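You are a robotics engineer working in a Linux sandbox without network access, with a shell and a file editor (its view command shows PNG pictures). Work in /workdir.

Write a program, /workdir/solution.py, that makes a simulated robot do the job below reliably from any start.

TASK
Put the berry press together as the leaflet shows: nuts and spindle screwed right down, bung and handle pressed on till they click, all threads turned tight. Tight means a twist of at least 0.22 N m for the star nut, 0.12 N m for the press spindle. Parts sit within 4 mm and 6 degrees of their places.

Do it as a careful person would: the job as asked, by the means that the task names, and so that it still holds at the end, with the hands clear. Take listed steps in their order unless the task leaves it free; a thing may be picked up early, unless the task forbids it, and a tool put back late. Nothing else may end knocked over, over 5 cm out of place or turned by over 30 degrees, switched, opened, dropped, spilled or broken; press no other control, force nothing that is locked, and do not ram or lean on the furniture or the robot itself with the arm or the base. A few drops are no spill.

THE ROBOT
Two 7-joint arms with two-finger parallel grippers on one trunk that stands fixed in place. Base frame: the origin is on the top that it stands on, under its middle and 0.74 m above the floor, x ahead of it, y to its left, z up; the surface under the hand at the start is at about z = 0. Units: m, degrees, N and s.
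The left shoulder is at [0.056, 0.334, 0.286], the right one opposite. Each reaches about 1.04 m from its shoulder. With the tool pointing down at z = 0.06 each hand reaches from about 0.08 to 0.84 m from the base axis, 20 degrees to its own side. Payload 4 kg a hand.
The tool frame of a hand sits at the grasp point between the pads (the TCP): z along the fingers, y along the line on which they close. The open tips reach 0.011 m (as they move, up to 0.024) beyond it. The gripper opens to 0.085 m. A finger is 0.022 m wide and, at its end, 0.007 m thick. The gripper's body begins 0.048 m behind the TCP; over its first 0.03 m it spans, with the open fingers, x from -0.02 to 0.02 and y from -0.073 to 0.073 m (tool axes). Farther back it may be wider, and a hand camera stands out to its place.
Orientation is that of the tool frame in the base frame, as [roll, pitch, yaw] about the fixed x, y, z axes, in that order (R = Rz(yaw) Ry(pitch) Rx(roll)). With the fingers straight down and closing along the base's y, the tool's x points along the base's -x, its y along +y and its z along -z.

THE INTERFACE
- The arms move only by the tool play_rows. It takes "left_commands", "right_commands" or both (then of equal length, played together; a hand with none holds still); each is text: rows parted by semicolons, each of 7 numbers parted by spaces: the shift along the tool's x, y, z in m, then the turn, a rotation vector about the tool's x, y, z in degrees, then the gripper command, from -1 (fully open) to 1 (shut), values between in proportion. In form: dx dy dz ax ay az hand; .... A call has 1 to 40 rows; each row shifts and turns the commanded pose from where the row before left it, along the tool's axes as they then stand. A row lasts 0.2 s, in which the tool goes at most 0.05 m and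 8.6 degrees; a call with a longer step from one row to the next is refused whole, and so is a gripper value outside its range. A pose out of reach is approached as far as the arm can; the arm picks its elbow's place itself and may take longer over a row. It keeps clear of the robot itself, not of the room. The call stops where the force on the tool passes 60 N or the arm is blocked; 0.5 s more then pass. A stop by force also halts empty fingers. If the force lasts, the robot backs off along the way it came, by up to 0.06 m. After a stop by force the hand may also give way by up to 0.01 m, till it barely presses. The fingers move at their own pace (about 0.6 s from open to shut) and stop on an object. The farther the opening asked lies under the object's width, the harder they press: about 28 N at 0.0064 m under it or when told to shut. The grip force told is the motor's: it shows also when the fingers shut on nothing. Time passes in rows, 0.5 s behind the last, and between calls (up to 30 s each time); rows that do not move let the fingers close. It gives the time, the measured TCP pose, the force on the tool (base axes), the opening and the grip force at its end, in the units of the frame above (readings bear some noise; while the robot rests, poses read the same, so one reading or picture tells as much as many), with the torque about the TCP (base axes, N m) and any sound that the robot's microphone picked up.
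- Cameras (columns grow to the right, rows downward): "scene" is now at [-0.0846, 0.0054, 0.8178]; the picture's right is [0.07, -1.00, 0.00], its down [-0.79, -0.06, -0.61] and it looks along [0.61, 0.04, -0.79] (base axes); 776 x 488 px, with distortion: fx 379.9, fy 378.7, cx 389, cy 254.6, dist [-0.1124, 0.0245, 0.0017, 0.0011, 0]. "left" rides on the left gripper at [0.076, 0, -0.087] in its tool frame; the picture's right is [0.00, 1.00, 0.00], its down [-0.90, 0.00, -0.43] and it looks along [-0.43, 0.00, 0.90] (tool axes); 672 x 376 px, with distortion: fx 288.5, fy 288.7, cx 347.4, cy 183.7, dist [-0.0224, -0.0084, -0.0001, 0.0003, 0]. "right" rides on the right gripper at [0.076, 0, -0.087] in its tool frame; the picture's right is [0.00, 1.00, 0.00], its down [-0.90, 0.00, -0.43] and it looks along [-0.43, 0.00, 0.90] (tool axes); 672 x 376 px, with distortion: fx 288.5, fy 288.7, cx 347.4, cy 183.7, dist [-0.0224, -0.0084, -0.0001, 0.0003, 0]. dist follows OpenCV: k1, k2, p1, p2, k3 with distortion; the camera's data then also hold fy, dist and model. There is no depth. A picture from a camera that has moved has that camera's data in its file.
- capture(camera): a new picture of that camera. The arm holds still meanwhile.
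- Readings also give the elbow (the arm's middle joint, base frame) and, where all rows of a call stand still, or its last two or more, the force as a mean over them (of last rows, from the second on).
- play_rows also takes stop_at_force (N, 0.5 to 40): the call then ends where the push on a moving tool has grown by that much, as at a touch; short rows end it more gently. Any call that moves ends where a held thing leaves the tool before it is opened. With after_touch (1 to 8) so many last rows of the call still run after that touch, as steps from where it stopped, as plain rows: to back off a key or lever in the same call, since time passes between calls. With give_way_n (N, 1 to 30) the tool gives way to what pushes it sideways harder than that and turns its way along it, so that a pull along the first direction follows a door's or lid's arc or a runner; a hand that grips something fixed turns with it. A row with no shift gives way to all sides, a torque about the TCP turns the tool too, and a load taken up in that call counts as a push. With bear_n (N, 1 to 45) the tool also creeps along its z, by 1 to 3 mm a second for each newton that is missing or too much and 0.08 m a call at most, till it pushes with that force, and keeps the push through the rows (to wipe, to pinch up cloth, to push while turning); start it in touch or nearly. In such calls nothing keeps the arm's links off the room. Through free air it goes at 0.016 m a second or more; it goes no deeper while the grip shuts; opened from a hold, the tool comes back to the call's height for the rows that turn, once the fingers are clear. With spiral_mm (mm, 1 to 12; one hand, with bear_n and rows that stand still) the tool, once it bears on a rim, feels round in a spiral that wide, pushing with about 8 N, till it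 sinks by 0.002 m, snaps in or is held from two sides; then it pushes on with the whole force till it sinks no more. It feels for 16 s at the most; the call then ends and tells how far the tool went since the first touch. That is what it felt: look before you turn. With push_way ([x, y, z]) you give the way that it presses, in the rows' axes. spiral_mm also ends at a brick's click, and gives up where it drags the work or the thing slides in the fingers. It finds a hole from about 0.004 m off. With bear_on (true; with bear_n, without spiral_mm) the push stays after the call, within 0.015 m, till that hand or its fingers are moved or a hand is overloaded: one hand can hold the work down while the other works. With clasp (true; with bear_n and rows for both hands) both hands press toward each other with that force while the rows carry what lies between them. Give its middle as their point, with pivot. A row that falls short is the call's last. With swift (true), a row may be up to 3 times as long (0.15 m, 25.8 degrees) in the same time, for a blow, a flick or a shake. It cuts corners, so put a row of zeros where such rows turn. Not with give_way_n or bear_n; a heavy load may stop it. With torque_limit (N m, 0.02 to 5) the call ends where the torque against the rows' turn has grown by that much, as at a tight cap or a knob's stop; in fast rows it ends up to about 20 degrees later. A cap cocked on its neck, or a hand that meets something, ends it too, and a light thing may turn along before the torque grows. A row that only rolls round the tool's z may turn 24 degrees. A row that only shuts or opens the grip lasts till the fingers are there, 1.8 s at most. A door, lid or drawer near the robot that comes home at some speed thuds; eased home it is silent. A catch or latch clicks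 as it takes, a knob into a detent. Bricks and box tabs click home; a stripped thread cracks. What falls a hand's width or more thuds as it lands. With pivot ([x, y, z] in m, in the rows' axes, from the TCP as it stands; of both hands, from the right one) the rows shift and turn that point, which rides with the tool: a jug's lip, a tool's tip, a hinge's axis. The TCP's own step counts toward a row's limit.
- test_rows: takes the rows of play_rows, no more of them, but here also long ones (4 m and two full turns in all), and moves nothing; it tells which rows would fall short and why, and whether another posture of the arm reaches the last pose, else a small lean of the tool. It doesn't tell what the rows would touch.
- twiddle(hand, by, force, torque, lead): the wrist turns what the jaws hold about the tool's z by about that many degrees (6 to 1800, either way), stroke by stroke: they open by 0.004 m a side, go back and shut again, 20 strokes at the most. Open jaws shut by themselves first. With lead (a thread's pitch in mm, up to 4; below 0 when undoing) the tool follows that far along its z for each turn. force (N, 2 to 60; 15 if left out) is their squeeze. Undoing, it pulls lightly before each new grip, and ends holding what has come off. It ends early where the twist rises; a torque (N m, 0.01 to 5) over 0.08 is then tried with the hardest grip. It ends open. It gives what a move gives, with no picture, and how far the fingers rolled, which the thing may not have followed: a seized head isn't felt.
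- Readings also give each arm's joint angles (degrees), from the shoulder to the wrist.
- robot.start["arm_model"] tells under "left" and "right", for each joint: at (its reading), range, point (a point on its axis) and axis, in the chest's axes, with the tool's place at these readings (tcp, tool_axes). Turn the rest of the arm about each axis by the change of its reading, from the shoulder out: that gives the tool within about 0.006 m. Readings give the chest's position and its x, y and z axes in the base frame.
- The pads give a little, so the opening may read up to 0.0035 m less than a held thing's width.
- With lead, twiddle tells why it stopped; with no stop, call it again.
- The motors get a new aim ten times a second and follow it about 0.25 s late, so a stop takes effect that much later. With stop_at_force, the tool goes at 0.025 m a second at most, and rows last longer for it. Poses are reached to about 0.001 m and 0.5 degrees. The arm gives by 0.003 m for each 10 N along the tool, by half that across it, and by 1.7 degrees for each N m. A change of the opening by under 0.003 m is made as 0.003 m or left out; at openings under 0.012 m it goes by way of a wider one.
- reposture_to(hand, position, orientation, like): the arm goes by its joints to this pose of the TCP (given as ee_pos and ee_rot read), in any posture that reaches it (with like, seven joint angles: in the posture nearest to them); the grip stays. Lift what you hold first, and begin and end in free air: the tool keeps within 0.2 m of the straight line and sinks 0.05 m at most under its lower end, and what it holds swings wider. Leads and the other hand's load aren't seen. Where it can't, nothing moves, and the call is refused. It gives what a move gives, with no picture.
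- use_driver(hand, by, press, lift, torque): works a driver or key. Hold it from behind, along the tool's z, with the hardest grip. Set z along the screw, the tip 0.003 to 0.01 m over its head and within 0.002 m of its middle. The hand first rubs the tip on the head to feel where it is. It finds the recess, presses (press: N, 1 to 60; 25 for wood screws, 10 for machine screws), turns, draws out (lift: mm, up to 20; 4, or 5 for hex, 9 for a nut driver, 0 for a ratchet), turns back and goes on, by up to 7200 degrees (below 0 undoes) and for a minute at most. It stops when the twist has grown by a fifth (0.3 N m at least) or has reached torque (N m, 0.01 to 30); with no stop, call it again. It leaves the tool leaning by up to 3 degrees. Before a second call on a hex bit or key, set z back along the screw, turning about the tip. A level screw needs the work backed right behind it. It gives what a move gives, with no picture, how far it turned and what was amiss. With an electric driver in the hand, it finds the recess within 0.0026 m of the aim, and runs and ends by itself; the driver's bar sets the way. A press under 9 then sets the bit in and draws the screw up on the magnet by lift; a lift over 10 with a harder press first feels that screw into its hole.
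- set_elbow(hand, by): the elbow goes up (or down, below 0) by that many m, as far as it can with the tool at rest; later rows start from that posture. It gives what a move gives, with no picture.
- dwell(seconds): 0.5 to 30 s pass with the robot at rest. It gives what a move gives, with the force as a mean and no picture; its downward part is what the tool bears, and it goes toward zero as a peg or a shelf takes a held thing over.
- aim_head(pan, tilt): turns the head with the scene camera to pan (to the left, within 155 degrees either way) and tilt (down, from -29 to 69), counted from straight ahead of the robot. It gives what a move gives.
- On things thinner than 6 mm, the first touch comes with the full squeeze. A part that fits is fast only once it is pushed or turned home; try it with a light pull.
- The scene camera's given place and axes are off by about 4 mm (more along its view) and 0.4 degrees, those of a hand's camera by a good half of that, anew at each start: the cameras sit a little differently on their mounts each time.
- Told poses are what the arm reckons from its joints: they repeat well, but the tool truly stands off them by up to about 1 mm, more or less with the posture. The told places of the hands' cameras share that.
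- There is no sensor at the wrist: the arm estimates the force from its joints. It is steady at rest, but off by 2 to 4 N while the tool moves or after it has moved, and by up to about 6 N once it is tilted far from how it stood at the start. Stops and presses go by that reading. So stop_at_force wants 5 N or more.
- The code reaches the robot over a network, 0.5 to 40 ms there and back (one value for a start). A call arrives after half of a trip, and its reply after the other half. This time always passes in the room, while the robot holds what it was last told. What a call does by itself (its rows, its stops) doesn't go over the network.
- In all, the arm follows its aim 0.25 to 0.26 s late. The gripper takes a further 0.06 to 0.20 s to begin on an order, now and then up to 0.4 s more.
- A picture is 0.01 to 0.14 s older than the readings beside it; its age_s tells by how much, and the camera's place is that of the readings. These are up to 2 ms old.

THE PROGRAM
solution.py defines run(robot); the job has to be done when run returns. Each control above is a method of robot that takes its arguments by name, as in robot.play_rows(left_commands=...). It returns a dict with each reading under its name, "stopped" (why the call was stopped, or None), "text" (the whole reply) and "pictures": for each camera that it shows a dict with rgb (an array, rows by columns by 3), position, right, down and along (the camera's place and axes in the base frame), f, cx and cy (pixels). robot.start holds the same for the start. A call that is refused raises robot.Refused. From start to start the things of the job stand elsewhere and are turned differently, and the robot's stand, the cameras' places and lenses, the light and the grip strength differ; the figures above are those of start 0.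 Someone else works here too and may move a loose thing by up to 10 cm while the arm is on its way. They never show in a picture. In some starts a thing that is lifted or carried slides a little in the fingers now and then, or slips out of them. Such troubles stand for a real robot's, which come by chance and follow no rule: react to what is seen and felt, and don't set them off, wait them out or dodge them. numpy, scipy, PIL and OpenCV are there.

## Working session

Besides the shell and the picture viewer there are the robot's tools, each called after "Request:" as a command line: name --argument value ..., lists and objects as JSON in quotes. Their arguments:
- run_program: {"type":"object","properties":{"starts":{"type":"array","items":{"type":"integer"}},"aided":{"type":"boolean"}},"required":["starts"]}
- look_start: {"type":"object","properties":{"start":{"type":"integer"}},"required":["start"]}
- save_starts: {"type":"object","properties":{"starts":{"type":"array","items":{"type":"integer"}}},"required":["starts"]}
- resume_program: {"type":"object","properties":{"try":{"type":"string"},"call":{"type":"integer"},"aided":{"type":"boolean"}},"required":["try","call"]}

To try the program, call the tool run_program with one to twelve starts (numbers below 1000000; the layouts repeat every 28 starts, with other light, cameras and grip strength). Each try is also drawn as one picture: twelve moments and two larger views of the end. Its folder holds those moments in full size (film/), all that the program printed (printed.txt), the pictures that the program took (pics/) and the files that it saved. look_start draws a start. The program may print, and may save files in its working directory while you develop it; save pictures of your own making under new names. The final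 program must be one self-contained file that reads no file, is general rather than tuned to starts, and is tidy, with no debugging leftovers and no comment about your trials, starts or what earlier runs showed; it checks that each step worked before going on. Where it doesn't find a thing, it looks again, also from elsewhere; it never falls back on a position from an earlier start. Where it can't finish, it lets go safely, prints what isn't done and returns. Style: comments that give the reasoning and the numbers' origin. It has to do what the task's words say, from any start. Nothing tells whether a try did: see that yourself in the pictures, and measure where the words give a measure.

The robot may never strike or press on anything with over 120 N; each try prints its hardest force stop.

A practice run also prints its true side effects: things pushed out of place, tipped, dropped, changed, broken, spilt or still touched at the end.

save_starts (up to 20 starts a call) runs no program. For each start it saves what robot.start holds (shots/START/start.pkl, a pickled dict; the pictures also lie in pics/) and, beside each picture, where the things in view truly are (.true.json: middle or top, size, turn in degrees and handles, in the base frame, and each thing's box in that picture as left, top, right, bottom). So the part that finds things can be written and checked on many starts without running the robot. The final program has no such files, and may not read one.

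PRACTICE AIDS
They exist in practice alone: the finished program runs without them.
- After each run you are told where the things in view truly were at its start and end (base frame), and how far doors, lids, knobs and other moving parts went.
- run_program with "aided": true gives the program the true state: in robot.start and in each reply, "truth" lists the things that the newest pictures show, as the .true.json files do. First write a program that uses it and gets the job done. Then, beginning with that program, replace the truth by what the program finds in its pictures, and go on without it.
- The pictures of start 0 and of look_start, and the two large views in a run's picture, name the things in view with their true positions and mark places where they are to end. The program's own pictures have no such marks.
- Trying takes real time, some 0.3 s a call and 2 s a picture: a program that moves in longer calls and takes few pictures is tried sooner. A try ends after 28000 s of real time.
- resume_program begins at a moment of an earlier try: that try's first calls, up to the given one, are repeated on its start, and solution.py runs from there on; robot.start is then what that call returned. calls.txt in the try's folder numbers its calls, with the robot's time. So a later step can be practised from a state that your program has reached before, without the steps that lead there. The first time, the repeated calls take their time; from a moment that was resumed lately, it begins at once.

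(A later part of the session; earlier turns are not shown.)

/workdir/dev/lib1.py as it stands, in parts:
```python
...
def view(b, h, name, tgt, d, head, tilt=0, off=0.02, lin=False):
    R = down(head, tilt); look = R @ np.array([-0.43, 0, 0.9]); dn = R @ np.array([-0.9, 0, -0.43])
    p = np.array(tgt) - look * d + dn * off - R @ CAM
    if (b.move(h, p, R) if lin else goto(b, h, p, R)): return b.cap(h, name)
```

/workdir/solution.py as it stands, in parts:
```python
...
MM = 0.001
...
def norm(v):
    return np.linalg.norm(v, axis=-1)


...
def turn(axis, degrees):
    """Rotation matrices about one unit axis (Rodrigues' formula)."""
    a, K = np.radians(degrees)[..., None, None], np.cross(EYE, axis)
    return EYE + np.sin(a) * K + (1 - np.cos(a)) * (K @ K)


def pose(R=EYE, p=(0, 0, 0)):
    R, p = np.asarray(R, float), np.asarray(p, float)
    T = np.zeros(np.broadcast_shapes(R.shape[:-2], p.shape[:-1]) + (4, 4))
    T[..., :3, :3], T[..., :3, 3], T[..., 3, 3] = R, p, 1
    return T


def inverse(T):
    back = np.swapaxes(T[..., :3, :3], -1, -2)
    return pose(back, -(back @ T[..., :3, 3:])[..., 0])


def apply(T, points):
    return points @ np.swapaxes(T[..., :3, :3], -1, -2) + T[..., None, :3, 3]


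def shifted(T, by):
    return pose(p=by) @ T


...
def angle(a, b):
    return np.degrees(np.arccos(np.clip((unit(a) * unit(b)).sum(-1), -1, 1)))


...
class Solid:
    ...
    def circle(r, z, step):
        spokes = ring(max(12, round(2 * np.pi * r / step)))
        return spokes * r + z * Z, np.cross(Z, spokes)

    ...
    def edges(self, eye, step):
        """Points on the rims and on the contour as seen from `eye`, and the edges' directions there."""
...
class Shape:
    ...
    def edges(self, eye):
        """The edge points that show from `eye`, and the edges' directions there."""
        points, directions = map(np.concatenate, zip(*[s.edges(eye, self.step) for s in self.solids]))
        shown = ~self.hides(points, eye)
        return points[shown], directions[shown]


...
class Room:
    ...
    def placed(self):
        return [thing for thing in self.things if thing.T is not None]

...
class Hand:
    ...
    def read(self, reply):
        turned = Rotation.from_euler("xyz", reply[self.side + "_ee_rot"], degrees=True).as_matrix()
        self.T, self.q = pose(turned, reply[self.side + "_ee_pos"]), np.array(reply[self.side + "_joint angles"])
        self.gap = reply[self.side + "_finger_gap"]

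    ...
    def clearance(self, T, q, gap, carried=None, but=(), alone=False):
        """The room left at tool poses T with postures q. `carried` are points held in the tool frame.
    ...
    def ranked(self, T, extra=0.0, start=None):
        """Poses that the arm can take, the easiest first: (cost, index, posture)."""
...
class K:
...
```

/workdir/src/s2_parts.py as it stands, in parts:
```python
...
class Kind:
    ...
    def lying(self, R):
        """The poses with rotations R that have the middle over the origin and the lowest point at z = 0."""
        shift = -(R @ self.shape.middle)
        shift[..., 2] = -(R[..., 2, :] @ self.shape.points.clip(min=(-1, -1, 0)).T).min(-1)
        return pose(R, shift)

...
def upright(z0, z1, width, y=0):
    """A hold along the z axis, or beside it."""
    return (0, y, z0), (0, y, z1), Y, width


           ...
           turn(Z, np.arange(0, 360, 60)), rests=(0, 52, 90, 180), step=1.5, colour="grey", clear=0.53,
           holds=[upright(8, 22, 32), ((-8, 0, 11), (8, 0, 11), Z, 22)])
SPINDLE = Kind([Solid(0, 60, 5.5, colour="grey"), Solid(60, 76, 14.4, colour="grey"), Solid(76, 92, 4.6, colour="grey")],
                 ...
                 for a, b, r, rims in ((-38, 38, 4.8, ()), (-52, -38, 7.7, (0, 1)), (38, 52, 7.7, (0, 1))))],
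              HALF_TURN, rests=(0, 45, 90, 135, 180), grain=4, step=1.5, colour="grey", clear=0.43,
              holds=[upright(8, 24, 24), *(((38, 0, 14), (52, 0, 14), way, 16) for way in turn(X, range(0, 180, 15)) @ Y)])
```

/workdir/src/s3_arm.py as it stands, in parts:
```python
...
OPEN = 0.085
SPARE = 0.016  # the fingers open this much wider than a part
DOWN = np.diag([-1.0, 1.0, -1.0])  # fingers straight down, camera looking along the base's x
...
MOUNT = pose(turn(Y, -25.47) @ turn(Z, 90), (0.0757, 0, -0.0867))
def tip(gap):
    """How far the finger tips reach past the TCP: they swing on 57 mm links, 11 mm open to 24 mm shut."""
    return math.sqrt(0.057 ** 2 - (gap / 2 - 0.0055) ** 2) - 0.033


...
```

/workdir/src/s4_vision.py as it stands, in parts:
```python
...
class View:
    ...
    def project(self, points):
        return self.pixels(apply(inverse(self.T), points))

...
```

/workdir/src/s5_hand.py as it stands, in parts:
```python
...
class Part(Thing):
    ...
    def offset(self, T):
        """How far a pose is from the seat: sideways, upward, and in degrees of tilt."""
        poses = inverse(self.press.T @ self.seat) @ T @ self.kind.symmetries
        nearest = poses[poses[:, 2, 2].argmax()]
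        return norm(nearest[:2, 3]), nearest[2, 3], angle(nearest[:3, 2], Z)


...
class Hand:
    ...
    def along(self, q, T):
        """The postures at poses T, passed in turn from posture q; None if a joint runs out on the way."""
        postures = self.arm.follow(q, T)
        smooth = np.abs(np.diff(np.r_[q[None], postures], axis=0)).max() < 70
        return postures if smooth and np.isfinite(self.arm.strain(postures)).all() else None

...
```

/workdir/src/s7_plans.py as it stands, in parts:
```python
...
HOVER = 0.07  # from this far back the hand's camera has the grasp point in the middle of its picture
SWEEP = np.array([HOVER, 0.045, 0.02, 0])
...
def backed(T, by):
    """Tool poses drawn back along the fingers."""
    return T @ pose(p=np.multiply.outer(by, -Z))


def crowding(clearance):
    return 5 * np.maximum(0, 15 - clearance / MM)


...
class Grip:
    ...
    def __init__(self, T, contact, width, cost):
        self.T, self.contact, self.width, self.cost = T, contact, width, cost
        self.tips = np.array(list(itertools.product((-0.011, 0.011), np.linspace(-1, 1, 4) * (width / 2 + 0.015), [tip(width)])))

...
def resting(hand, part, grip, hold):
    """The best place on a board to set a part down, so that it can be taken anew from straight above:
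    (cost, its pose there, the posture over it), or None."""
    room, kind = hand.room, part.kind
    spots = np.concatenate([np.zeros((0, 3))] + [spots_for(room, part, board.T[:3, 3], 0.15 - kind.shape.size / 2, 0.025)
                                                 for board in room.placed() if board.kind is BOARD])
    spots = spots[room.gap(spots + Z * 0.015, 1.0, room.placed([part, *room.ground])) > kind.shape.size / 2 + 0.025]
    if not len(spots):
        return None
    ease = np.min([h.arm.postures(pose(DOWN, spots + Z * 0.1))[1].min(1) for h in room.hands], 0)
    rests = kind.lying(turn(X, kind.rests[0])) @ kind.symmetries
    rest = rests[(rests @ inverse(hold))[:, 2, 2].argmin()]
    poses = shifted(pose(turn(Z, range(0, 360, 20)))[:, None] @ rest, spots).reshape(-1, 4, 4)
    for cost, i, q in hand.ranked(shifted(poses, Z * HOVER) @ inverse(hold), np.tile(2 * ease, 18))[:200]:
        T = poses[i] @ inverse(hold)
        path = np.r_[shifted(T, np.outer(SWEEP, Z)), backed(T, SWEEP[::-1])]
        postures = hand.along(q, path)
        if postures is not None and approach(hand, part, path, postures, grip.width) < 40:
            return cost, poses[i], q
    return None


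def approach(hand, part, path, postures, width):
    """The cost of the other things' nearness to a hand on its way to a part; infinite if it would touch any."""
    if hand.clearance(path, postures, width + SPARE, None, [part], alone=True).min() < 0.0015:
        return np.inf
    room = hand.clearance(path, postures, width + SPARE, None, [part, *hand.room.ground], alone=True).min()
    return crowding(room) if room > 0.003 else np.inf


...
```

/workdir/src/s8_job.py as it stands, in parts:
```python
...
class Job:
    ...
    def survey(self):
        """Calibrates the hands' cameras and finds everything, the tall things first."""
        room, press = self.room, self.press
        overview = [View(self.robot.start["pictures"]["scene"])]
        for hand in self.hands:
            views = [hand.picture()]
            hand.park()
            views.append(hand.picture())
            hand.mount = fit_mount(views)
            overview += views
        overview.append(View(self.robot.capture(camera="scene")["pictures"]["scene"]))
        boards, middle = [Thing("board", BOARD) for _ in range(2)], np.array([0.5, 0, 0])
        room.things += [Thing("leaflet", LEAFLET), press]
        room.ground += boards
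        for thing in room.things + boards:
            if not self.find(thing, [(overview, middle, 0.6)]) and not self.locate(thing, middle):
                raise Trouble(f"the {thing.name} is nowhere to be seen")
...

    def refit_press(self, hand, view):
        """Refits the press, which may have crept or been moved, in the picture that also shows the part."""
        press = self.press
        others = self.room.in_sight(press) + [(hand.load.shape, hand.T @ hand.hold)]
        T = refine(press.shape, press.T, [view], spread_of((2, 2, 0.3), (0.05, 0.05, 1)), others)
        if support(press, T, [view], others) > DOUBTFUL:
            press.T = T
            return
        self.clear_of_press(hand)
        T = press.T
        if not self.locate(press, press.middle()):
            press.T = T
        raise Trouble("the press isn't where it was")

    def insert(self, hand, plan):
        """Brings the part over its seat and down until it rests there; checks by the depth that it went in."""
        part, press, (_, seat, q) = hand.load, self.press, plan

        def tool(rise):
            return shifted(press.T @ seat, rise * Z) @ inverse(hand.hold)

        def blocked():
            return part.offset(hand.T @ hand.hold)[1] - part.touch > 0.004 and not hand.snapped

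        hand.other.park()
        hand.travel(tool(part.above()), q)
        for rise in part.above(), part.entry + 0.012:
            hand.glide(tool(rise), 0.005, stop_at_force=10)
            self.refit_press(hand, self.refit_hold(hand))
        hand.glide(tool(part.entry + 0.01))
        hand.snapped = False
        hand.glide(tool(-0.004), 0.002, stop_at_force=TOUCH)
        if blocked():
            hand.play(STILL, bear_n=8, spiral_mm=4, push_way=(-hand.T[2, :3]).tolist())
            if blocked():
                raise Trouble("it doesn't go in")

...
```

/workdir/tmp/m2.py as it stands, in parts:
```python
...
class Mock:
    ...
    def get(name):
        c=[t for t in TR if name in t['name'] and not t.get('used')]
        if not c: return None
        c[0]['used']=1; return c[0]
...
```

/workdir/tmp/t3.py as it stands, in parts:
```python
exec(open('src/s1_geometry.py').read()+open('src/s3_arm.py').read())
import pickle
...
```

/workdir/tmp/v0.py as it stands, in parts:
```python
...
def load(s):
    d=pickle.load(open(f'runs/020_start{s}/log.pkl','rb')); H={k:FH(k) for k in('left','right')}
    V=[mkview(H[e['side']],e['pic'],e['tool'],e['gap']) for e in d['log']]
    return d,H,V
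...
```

```bash
cd /workdir && cat tmp/m2.py tmp/m3.py tmp/v0.py tmp/tab2.py; ls runs | tail -20; ls dev tmp
```

```text
exec(open('tmp/v0.py').read())
import builtins
class Mock:
    class Refused(Exception): pass
    def __init__(s,n):
        s.start=pickle.load(open(f'shots/{n}/start.pkl','rb')); s.st={k:v for k,v in s.start.items() if k not in('pictures','truth')}; s.st['stopped']=None; s.st['text']=''; s.t=0; s.width=0; s.rolled=0
        s.arms={k:Arm(s.start,k) for k in('left','right')}
    def reposture_to(s,hand,position,orientation,like):
        s.t+=np.abs(np.array(like)-s.st[hand+'_joint angles']).max()/18+1
        s.st.update({hand+'_ee_pos':position,hand+'_ee_rot':orientation,hand+'_joint angles':like}); return s.st
    def play_rows(s,left_commands=None,right_commands=None,**o):
        h='left' if left_commands else 'right'; rows=np.array([r.split() for r in (left_commands or right_commands).split(';')],float)
        T=pose(Rotation.from_euler('xyz',s.st[h+'_ee_rot'],degrees=True).as_matrix(),s.st[h+'_ee_pos'])
        assert norm(rows[:,:3]).max()<=.05 and norm(rows[:,3:6]).max()<=8.6
        for r in rows: T=T@nudge(np.r_[r[:3],np.radians(r[3:6])])
        q=s.arms[h].follow(np.array(s.st[h+'_joint angles']),T[None])[0]; s.t+=.2*len(rows)+.5
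        if not np.isfinite(s.arms[h].strain(q)): print('   LIMIT',h,q)
        g=(1-rows[-1,6])/2*OPEN
        s.st.update({h+'_ee_pos':T[:3,3],h+'_ee_rot':Rotation.from_matrix(T[:3,:3]).as_euler('xyz',degrees=True),h+'_joint angles':q})
        if g>1e-4: s.st[h+'_finger_gap']=g
        elif s.width: s.st[h+'_finger_gap']=s.width; s.width=0
        return {**s.st,'text':'heard: snap' if o.get('bear_n',0)>20 else ''}
    def twiddle(s,hand,by,force,torque,lead):
        s.rolled+=1; s.t+=by/11; stop=s.rolled>=2; return {**s.st,'fingers rolled':by,'text':'twist at the wrist rose' if stop else ''}
    def dwell(s,seconds): s.t+=1; return s.st
    def capture(s,camera): return {'pictures':{camera:None}}
View=lambda *a:object()
refine=lambda shape,T,*a,**k:T
support=lambda *a:1
search=lambda *a:(0,None)
fit_held=lambda hand,view:(1,hand.hold)
fit_seated=lambda room,part,views:(1,part.press.T@part.seat)
_c=Hand.close_on
def close_on(s,part,grip):
    s.robot.width=grip.width; _c(s,part,grip); LOG.append(f"{s.side[0]}{grip.width*1e3:.0f}@{angle(s.T[:3,2],-Z):.0f}")
Hand.close_on=close_on
_p=Job.put_down
def put_down(s,h): LOG.append('PUT'); _p(s,h)
Job.put_down=put_down
_i=Job.insert
def insert(s,h,plan): LOG.append(f'c{plan[0]:.0f}'); _i(s,h,plan); h.glide(shifted(h.aim,Z*(.004+h.load.touch))); s.robot.rolled=0
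Job.insert=insert
def locate(s,t,h): return False
Job.locate=locate
_t=Hand.travel
def travel(h,goal,q):
    try: _t(h,goal,q)
    except Trouble:
        import traceback; builtins.print('  NOWAY',[f.name for f in traceback.extract_stack()[-4:-1]],h.q,q,goal[:3,3],goal[:3,2],h.clearance(goal[None],q[None],h.gap,h.carried())*1e3,h.clearance(goal[None],q[None],h.gap,h.carried(),alone=True)*1e3); raise
Hand.travel=travel
NAMES={'bung':'outlet bung','drain plate':'drain plate','basket':'press basket','ram':'wooden ram','sleeve':'spacer sleeve','yoke':'press yoke','star nut':'star nut','spindle':'press spindle','handle':'press handle'}
def setup(n):
    rb=Mock(n); job=Job(rb); room=job.room; TR=truth(n); rng=np.random.default_rng(n)
    def get(name):
        c=[t for t in TR if name in t['name'] and not t.get('used')]
        if not c: return None
        c[0]['used']=1; return c[0]
    def flat(t,kind):
        T=kind.lying(turn(Z,t['yaw'])); return shifted(T,[*t['centre'][:2],Room.LEVEL])
    job.press.T=flat(get('press base'),BASE); room.things+=[job.press,Thing('leaflet',LEAFLET,flat(get('leaflet'),LEAFLET))]
    for nm in('parts board','fittings board'):
        t=get(nm) or dict(yaw=45,centre=[.75,.28]); room.ground.append(Thing('board',BOARD,flat(t,BOARD)))
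    for p in job.todo:
        t=get(NAMES[p.name]) or dict(yaw=0,tilt=0 if p.name not in('bung','spindle') else 90,centre=room.ground[2].T[:3,3]+(.1,-.08,0),made=1)
        if 'made' in t: builtins.print('  made up',p.name)
        T=shifted(p.kind.lying(turn(Z,t['yaw'])@turn(X,t['tilt'])),[*t['centre'][:2],Room.LEVEL])
        for k in range(10):
            if room.gap(apply(T,p.shape.points),.01,room.ground).min()<-1e-4: T=shifted(T,Z*.001)
        p.T=T; room.things.append(p)
    room.unknown=-1; room.mark_area(); return rb,job
if __name__=='__main__':
  for n in map(int,sys.argv[1:]):
    rb,job=setup(n); t0=time.time(); out=[]
    for h in job.hands: h.park()
    for p in list(job.todo):
        LOG=[]; t1=time.time(); T0=p.T
        try: job.install(p)
        except Missing as e: LOG.append('FAILED'); p.T=None
        except Exception as e:
            import traceback; traceback.print_exc(); LOG.append('CRASH'); break
        finally: out.append(p.name[:3]+':'+','.join(LOG)+(f'({time.time()-t1:.0f}s)' if time.time()-t1>12 else ''))
    job.finish(); print(n,f'sim {rb.t:.0f} cpu {time.time()-t0:.0f}',' '.join(out),flush=True)
__name__='x'; exec(open('tmp/m2.py').read())
n,k=map(int,sys.argv[1:3]); rb,job=setup(n)
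for h in job.hands: h.park()
for p in job.todo[:k]:
    p.T=None; job.press.shape=Shape(job.press.shape.solids+[s.moved(p.seat) for s in p.shape.solids],4)
part=job.todo[k]; room=job.room; print(part.name,part.T[:3,3],angle(part.T[:3,2],Z))
grips, symmetries = grips_of(part.kind), part.kind.symmetries
T = (part.T @ symmetries)[:, None] @ np.stack([g.T for g in grips])
leans = angle(T[..., :3, 2], -Z)
usable = (leans < 92) & (room.gap(apply(T, np.stack([g.tips for g in grips])), 0.01, room.placed([part])).min(-1) > 0.0015)
print(usable.shape,usable.sum()); which,T=np.argwhere(usable),T[usable]
for hand in job.hands:
    R=hand.ranked(backed(T,HOVER),leans[usable]**2/50); print(hand.side,len(R)); st={}
    for c,i,q in R[:400]:
        g=grips[which[i,1]]; path=np.r_[backed(T[i], SWEEP), shifted(T[i], np.outer((0.03, 0.06), Z))]; P=hand.along(q,path)
        r='along' if P is None else 'blocked' if approach(hand,part,path,P,g.width)==np.inf else 'ok'
        st.setdefault((r,round(g.width*1e3)),[]).append((round(c),round(leans[usable][i])))
    for k,v in st.items(): print('  ',k,len(v),v[:8])
    done=set()
    for c,i,q in R[:400]:
        g=grips[which[i,1]]; path=np.r_[backed(T[i], SWEEP), shifted(T[i], np.outer((0.03, 0.06), Z))]; P=hand.along(q,path)
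        if P is None or g in done or len(done)>8 or approach(hand,part,path,P,g.width)==np.inf: continue
        done.add(g); print('    ',g.width,g.T[:3,3]*1e3,g.T[:3,2],'takers',sum(bool(seating_cost(hand.other,part,x)) for x in grips),len(takings(hand.other,part,g.T,g.width)),bool(handover(hand,part,g,inverse(g.T))),bool(resting(hand,part,g,inverse(g.T))))
import sys,pickle,time,glob; sys.path.insert(0,'tmp')
exec(''.join(open(f).read() for f in sorted(glob.glob('src/s[1-9]*.py'))))
from tab2 import truth
np.set_printoptions(linewidth=200,suppress=True,precision=2)
class FH:
    def __init__(s,side): s.side=side; s.mount=MOUNT
    def shapes(s): return [(x,s.T) for x in hand_at(s.gap)]
def mkview(h,pic,T,gap):
    h.T=T; h.gap=gap; return View(pic,h)
def load(s):
    d=pickle.load(open(f'runs/020_start{s}/log.pkl','rb')); H={k:FH(k) for k in('left','right')}
    V=[mkview(H[e['side']],e['pic'],e['tool'],e['gap']) for e in d['log']]
    return d,H,V
def startviews(s):
    st=pickle.load(open(f'shots/{s}/start.pkl','rb')); V=[View(st['pictures']['scene'])]
    for k in('left','right'):
        T=pose(Rotation.from_euler('xyz',st[k+'_ee_rot'],degrees=True).as_matrix(),st[k+'_ee_pos'])
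        V.append(mkview(FH(k),st['pictures'][k],T,st[k+'_finger_gap']))
    return V
def draw(view,items,scale=2,crop=None,others=()):
    size=np.array(view.rgb.shape[1::-1])*scale; o=np.zeros(2)
    if crop is not None:
        c,r=crop; o=view.project(c[None])[0]-r; size=np.array([2*r,2*r])*scale
    im=cv2.warpAffine(view.rgb[...,::-1].copy(),np.c_[np.eye(2)*scale,-o*scale],tuple(int(round(x)) for x in size),flags=cv2.INTER_CUBIC)
    for k,(shape,T) in enumerate(items):
        P,D=view.edges(shape,T,others)
        for u,v in (view.project(apply(T,P))-o)*scale: cv2.circle(im,(int(round(u)),int(round(v))),1,[(0,255,0),(255,255,0),(255,0,255),(0,255,255)][k%4],-1)
    return im
def sheet(ims,cols,out='tmp/a.png'):
    H=max(i.shape[0] for i in ims); W=max(i.shape[1] for i in ims)
    ims=[cv2.copyMakeBorder(i,0,H-i.shape[0],0,W-i.shape[1],0) for i in ims]
    while len(ims)%cols: ims.append(np.zeros_like(ims[0]))
    cv2.imwrite(out,np.vstack([np.hstack(ims[i:i+cols]) for i in range(0,len(ims),cols)]))
def yaw(T): return math.degrees(math.atan2(T[1,0],T[0,0]))
import json,glob,pickle
import numpy as np
def truth(s):
    th={}
    for c in ['scene','left','right']:
        d=json.load(open(f'shots/{s}/pics/000_{c}.true.json'))
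        for t in d['things']:
            if 'centre' in t: th[(t['name'],tuple(t['centre']))]=t
    return list(th.values())
if __name__=='__main__':
  rel={}
  for s in range(28):
    T=truth(s)
    for bn,names in (('press fittings board',['press yoke','spacer sleeve','star nut','press spindle','press handle','outlet bung']),('press parts board',['drain plate','press basket','wooden ram'])):
        b=[t for t in T if t['name']==bn]
        if not b: continue
        b=b[0]; a=np.radians(b['yaw']); R=np.array([[np.cos(a),np.sin(a)],[-np.sin(a),np.cos(a)]])
        rel.setdefault(bn,[]).append((*b['centre'][:2],b['yaw']))
        for t in T:
            if t['name'] in names:
                p=R@(np.array(t['centre'][:2])-b['centre'][:2])
                rel.setdefault(t['name'],[]).append((round(p[0]*1000),round(p[1]*1000),int((t['yaw']-b['yaw']+180)%360-180)))
  for k,v in rel.items(): print(k,' '.join(str(x).replace(' ','') for x in v))
007_start23
008_start0
009_start0
010_start0
011_start0
012_start0
013_start0
014_start0
015_start0
016_start0
017_start0
018_start0
019_start1
019_start2
020_start1
020_start2
020_start21
020_start24
020_start26
020_start6
dev:
cam.py
e1.py
e10.py
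e11.py
e12.py
e13.py
e2.py
e20.py
e3.py
e4.py
e5.py
e6.py
e7.py
e8.py
e9.py
g0.py
lib0.py
lib1.py
lib2.py

tmp:
a.png
all6.sh
b.png
ba.py
c.png
c2.py
c3.py
cl.py
col.py
corr0_L.npy
corr0_R.npy
d_base.png
d_basket.png
d_bung.png
d_handle.png
d_leaflet.png
d_nut.png
d_plate.png
d_ram.png
d_sleeve.png
d_spindle.png
d_yoke.png
dims.py
ds.py
f1.png
f2.png
f21.png
f24.png
f26.png
f6.png
fing.py
fing2.py
fing3.py
fing4.py
found1.pkl
found2.pkl
found21.pkl
found24.pkl
found26.pkl
found6.pkl
hoop.py
leaf.py
m0.png
m12.png
m16.png
m2.py
m20.png
m24.png
m3.py
m4.png
m4.py
m5.py
m8.png
meas.py
meas2.py
mock.py
mont.py
o1.txt
o2.txt
prof
t1.py
t2.py
t3.py
tab.py
tab2.py
tab3.py
v0.py
v1.py
v2.py
v3.py
v4.py
v5.py
v6.py
v7.py
v8.py
v9.py
```

```bash
cd /workdir && python - <<'E'
import re
def sub(f,a,b,n=1):
    s=open(f).read(); assert s.count(a)>=1,(f,a); open(f,'w').write(s.replace(a,b) if n==0 else s.replace(a,b,n))
sub('src/s3_arm.py','SPARE = 0.016','SPARE = 0.011')
sub('src/s7_plans.py','(width / 2 + 0.015), [tip(width)])))','(width / 2 + 0.012), [tip(width)])))')
sub('src/s7_plans.py','''    if hand.clearance(path, postures, width + SPARE, None, [part], alone=True).min() < 0.0015:
        return np.inf
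    room = hand.clearance(path, postures, width + SPARE, None, [part, *hand.room.ground], alone=True).min()
    return crowding(room) if room > 0.003 else np.inf
''','''    # The ground's height is known better than anything else, and a light touch on it does no harm.
    low = hand.clearance(path, postures, width + SPARE, None, [part], alone=True).min()
    if low < 0.0008:
        return np.inf
    room = hand.clearance(path, postures, width + SPARE, None, [part, *hand.room.ground], alone=True).min()
    return crowding(room) + 30 * max(0, 2.5 - low / MM) if room > 0.003 else np.inf
''')
sub('src/s7_plans.py','room.placed([part])).min(-1) > 0.0015)','room.placed([part])).min(-1) > 0.0008)')
sub('src/s2_parts.py','''holds=[upright(8, 24, 24), *(((38, 0, 14), (52, 0, 14), way, 16) for way in turn(X, range(0, 180, 15)) @ Y)])''',
'''holds=[*(((0, 0, 8), (0, 0, 24), way, 24) for way in turn(Z, (0, -25, 25)) @ Y),
                     *(((38, 0, 14), (52, 0, 14), way, 16) for way in turn(X, range(0, 180, 10)) @ Y)])''')
sub('src/s2_parts.py','rests=(0, 45, 90, 135, 180), grain=4','rests=(0, 180, 90, 45, 135), grain=4')
sub('src/s2_parts.py','holds=[upright(8, 22, 32), ((-8, 0, 11), (8, 0, 11), Z, 22)])','holds=[upright(8, 22, 32), ((-8, 0, 11), (8, 0, 11), Z, 22), ((0, 0, 8), (0, 0, 22), X, 36.4)])')
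sub('src/s7_plans.py','''    rests = kind.lying(turn(X, kind.rests[0])) @ kind.symmetries
    rest = rests[(rests @ inverse(hold))[:, 2, 2].argmin()]
    poses = shifted(pose(turn(Z, range(0, 360, 20)))[:, None] @ rest, spots).reshape(-1, 4, 4)
    for cost, i, q in hand.ranked(shifted(poses, Z * HOVER) @ inverse(hold), np.tile(2 * ease, 18))[:200]:
        T = poses[i] @ inverse(hold)
        path = np.r_[shifted(T, np.outer(SWEEP, Z)), backed(T, SWEEP[::-1])]
        postures = hand.along(q, path)
        if postures is not None and approach(hand, part, path, postures, grip.width) < 40:
            return cost, poses[i], q
    return None
''','''    for rank, tilt in enumerate(kind.rests):  # the first are the steadiest
        rests = kind.lying(turn(X, tilt)) @ kind.symmetries
        rest = rests[(rests @ inverse(hold))[:, 2, 2].argmin()]
        poses = shifted(pose(turn(Z, range(0, 360, 20)))[:, None] @ rest, spots).reshape(-1, 4, 4)
        for cost, i, q in hand.ranked(shifted(poses, Z * HOVER) @ inverse(hold), np.tile(2 * ease, 18))[:60]:
            T = poses[i] @ inverse(hold)
            path = np.r_[shifted(T, np.outer(SWEEP, Z)), backed(T, SWEEP[::-1])]
            postures = hand.along(q, path)
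            if postures is not None and approach(hand, part, path, postures, grip.width) < 70:
                return cost + 100 * rank, poses[i], q
    return None
''')
E
cat > dev/hook.py <<'E'


# ---- dev hook (not part of the final program)
import pickle as _pickle, time as _time, traceback as _tb, os as _os
_LOG = open("log.txt", "w"); _REC = []; _S = dict(clock=0.0, n=0, ov=0, truth=[])
np.set_printoptions(linewidth=200, suppress=True, precision=1)
def _log(*a):
    print(f"[{_S['clock']:6.0f} #{_S['n']:3d} c{_time.process_time():4.0f}]", *a, file=_LOG, flush=True)
def _slim(r):
    r = dict(r)
    if r.get("pictures"):
        r["pictures"] = {k: {**p, "rgb": cv2.imencode(".png", p["rgb"])[1]} for k, p in r["pictures"].items()}
    return r
class _Robot:
    def __init__(s, robot):
        s.r, s.start, s.Refused = robot, robot.start, robot.Refused
        _REC.append(("start", {}, _slim(robot.start)))
    def __getattr__(s, name):
        def call(**k):
            _S["n"] += 1
            try:
                r = getattr(s.r, name)(**k)
            except s.Refused as e:
                _REC.append((name, k, str(e))); _log("REFUSED", name, k, e); raise
            _REC.append((name, k, _slim(r))); _S["clock"] = r.get("clock", _S["clock"])
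            if r.get("truth") and name == "capture": _S["truth"] = r["truth"]
            extra = [l for l in r["text"].splitlines() if l.startswith(("heard", "stopped", "fingers rolled", "spiral", "felt"))]
            side = k.get("hand") or ("left" if "left_commands" in k else "right")
            if extra or name == "twiddle" or "bear_n" in k:
                _log("   ", name, {a: b for a, b in k.items() if not a.endswith("commands") and a not in ("like", "push_way")}, extra,
                     "p", np.array(r[side + "_ee_pos"]) * 1e3, "F", np.array(r[side + "_force"]), "gap", round(r[side + "_finger_gap"] * 1e3, 1))
            return r
        return call
def _draw(view, items, tag, crop=True):
    c = view.project(apply(items[0][1], items[0][0].middle))[0]
    r = max(50, min(190, 0.75 * items[0][0].size * view.K[0, 0] / norm(view.T[:3, 3] - apply(items[0][1], items[0][0].middle)[0])))
    scale, o = 200 / r, c - r
    im = cv2.warpAffine(view.rgb[..., ::-1].copy(), np.c_[np.eye(2) * scale, -o * scale], (400, 400), flags=cv2.INTER_CUBIC)
    for k, (shape, T) in enumerate(items):
        P, D = view.edges(shape, T)
        for u, v in (view.project(apply(T, P)) - o) * scale:
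            if abs(u) < 1e4 and abs(v) < 1e4: cv2.circle(im, (int(round(u)), int(round(v))), 1, [(0, 255, 0), (255, 255, 0), (255, 0, 255)][k % 3], -1)
    _S["ov"] += 1
    cv2.putText(im, f"{_S['ov']} #{_S['n']} {tag}", (4, 16), 0, 0.5, (0, 0, 255), 2)
    cv2.imwrite(f"ov{_S['ov']:03d}.jpg", im)
def _err(thing, T):
    key = {"bung": "outlet bung", "base": "press base"}.get(thing.name, thing.name)
    m = apply(T, thing.shape.middle)[0]
    c = [np.array(t["centre"]) for t in _S["truth"] if key in t["name"] and "centre" in t]
    return f"mid {m * 1e3} tilt {angle(T[:3, 2], Z):.0f}" + (f" err {(m - min(c, key=lambda c: norm(c - m))) * 1e3}" if c else "")
def _delta(A, B):
    D = inverse(A) @ B
    return f"d {(B[:3, 3] - A[:3, 3]) * 1e3} r {Rotation.from_matrix(B[:3, :3] @ A[:3, :3].T).as_rotvec(degrees=True)}"
def _wrap(owner, name, after=None, before=None):
    f = owner[name] if isinstance(owner, dict) else getattr(owner, name)
    def g(*a, **k):
        m = before(*a, **k) if before else None
        try:
            r = f(*a, **k)
        except Trouble as e:
            if not getattr(e, "told", 0): e.told = 1; _log("TROUBLE in", name, ":", e)
            raise
        if after:
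            try: after(r, m, *a, **k)
            except Exception: _log("hook error", _tb.format_exc())
        return r
    owner.__setitem__(name, g) if isinstance(owner, dict) else setattr(owner, name, g)
_G = globals()
def _a_search(r, m, room, thing, views, centre, radius):
    _log(f"  search {thing.name} r{radius:.2f} n{len(views)} -> {r[0]:.2f}", _err(thing, r[1]) if r[1] is not None else "")
    _S["views"] = views
_wrap(_G, "search", _a_search)
def _a_support(r, m, thing, T, views, others=()): _S["sup"] = r; _S.setdefault("sups", []).append((r, T, views))
_wrap(_G, "support", _a_support)
def _a_held(r, m, hand, view):
    _log(f"  held {hand.load.name} {r[0]:.2f} vs grip", _delta(inverse(hand.grip.T) @ pose(p=hand.load.shape.middle), r[1] @ pose(p=hand.load.shape.middle)), _err(hand.load, hand.T @ r[1]))
    _draw(view, [(hand.load.shape, hand.T @ r[1])], f"held {r[0]:.2f}")
_wrap(_G, "fit_held", _a_held)
def _a_seated(r, m, room, part, views):
    o = part.offset(r[1])
    _log(f"  seated {part.name} n{len(views)} {r[0]:.2f} off {o[0] * 1e3:.1f} {o[1] * 1e3:.1f} {o[2]:.1f}", _err(part, r[1]))
    _draw(views[-1], [(part.shape, r[1])], f"seated {r[0]:.2f}")
_wrap(_G, "fit_seated", _a_seated)
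_wrap(_G, "fit_mount", lambda r, m, views, things=(): _log("  mount", views[0].hand.side, _delta(MOUNT, r)))
def _b_confirm(s, hand, part): _S["sups"] = []; return part.T
def _a_confirm(r, m, s, hand, part):
    sc, T, views = _S["sups"][0]
    _log(f"  confirm {part.name} {sc:.2f}", _delta(m @ pose(p=part.shape.middle), part.T @ pose(p=part.shape.middle)), _err(part, part.T))
    _draw(views[0], [(part.shape, part.T)], f"confirm {sc:.2f}")
_wrap(Job, "confirm", _a_confirm, _b_confirm)
def _b_press(s, hand, view): return s.press.T
def _a_press(r, m, s, hand, view):
    _log(f"  press {_S['sup']:.2f}", _delta(m, s.press.T), "at", s.press.T[:3, 3] * 1e3)
    _draw(view, [(s.press.shape, s.press.T)], f"press {_S['sup']:.2f}")
_wrap(Job, "refit_press", _a_press, _b_press)
def _a_pick(r, m, hands, part, sequels):
    _log("  pick", part.name, r and (r[0].side, round(r[2].width * 1e3), r[2].T[:3, 3] * 1e3, r[2].T[:3, 2], "lean", round(angle((part.T @ r[1] @ r[2].T)[:3, 2], -Z))))
_wrap(_G, "picking", _a_pick)
_wrap(Hand, "close_on", lambda r, m, s, part, grip: _log(f"  closed {s.side} {s.gap * 1e3:.1f} of {grip.width * 1e3:.0f}"))
def _a_insert(r, m, s, hand, plan):
    o = hand.load.offset(hand.T @ hand.hold); _log(f"  inserted off {o[0] * 1e3:.1f} {(o[1] - hand.load.touch) * 1e3:.1f} {o[2]:.1f} cost {plan[0]:.0f}")
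_wrap(Job, "insert", _a_insert)
for _n in "pass_over put_down locate press_home screw_home survey finish".split():
    _wrap(Job, _n, None, lambda *a, _n=_n: _log(" ", _n))
_wrap(Job, "attempt", None, lambda s, part: _log("ATTEMPT", part.name))
_wrap(Job, "verify", lambda r, m, s, part, views: _log("DONE", part.name))
_run = run
def run(robot):
    try:
        _run(_Robot(robot))
    except Exception:
        _log(_tb.format_exc()); print(_tb.format_exc()[-600:])
    finally:
        _log("END"); _pickle.dump(_REC, open("rec.pkl", "wb"))
E
cat > mk.sh <<'E'
#!/bin/bash
cd /workdir; if [ "$1" = final ]; then cat src/s*.py > solution.py; else cat src/s*.py dev/hook.py > solution.py; fi
python -c "import ast;ast.parse(open('solution.py').read())"; wc -l solution.py
E
chmod +x mk.sh; ./mk.sh
export OMP_NUM_THREADS=1 OPENBLAS_NUM_THREADS=1
(python tmp/m2.py 6 26 24 19 18 15 7 8 27 12 2 25 23 10 > tmp/o1.txt 2>&1 &) ; grep -n "pictures" runs/020_start1/calls.txt | head -3; head -5 runs/020_start1/calls.txt
```

```text
1837 solution.py
1 4.1 s reposture_to
2 10.8 s reposture_to
3 12.2 s reposture_to
4 13.2 s dwell
5 13.2 s capture
```

Request:
run_program --starts '[0]' --aided true

```text
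start 0: the program ran to its end; ended at 295 s after 137 calls; force stops 0; side effects: none; picture: runs/021_start0/film.png
truly, at the start (base frame, m): berry press base middle [0.462, 0.033, 0.089], turned 97.0 degrees; drain plate middle [0.643, -0.177, 0.024], turned -88.0 degrees; press basket middle [0.682, -0.336, 0.052], turned -51.0 degrees; wooden ram middle [0.43, -0.251, 0.055], turned -146.0 degrees; press yoke middle [0.529, 0.319, 0.02], turned 97.0 degrees; spacer sleeve middle [0.436, 0.231, 0.075], turned 95.0 degrees; spacer sleeve middle [0.43, 0.3, 0.075], turned 95.0 degrees; star nut middle [0.635, 0.249, 0.02], turned 95.0 degrees; star nut middle [0.661, 0.322, 0.02], turned -131.0 degrees; press spindle middle [0.434, 0.421, 0.021], turned -64.0 degrees; press handle middle [0.554, 0.483, 0.021], turned -34.0 degrees; outlet bung middle [0.583, 0.365, 0.018], turned 51.0 degrees; berry press leaflet middle [0.202, -0.041, 0.133], turned 101.0 degrees; press fittings board middle [0.526, 0.349, 0.02], turned 95.0 degrees; press parts board middle [0.538, -0.266, 0.005], turned 96.0 degrees
truly, at the end (base frame, m): berry press base middle [0.462, 0.033, 0.089], turned 97.0 degrees; drain plate middle [0.643, -0.177, 0.024], turned -88.0 degrees; press basket middle [0.682, -0.336, 0.052], turned -51.0 degrees; wooden ram middle [0.43, -0.251, 0.055], turned -146.0 degrees; press yoke middle [0.529, 0.319, 0.02], turned 97.0 degrees; spacer sleeve middle [0.436, 0.231, 0.075], turned 95.0 degrees; spacer sleeve middle [0.43, 0.3, 0.075], turned 95.0 degrees; star nut middle [0.635, 0.249, 0.02], turned 95.0 degrees; star nut middle [0.661, 0.322, 0.02], turned -131.0 degrees; press spindle middle [0.438, 0.423, 0.021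], turned 2.0 degrees; press handle middle [0.554, 0.483, 0.021], turned -34.0 degrees; outlet bung middle [0.51, -0.144, 0.018], turned 144.0 degrees; press fittings board middle [0.526, 0.349, 0.02], turned 95.0 degrees; citrus press lever middle [0.19, 0.702, 0.386], turned to 80.0 degrees (shut 80.0, open 0.0); press parts board middle [0.538, -0.266, 0.005], turned 96.0 degrees; yellow t-shirt middle [0.279, -0.568, 0.032], its own corners (two of the hem, then the upper outer ends) [[0.275, -0.489, 0.001], [0.283, -0.561, 0.001], [0.181, -0.617, 0.001], [0.356, -0.513, 0.001]], the middle of its top edge [0.257, -0.652, 0.005], 21% lying open
truly, parts that move: citrus press lever turns from 80 (shut) to 0 (open) degrees: 80 at the start, 80 to 80 on the way, 80 at the end
The bung: the fingers have closed to 0 mm, not 12.
The bung: the left arm refuses: it found no way there; nothing moved.
The bung: the left arm refuses: it found no way there; nothing moved.
The bung: the left arm refuses: it found no way there; nothing moved.
The bung: the left arm refuses: it found no way there; nothing moved.
The bung: the left arm refuses: it found no way there; nothing moved.
The bung: the left arm refuses: it found no way there; nothing moved.
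The bung: the left arm refuses: it found no way there; nothing moved.
The bung: the left arm refuses: it found no way there; nothing moved.
The bung: the left arm refuses: it found no way there; nothing moved.
Stopped: it fails again and again. Not fitted: bung, drain plate, basket, ram, sleeve, sleeve, yoke, star nut, star nut, spindle, handle.
```

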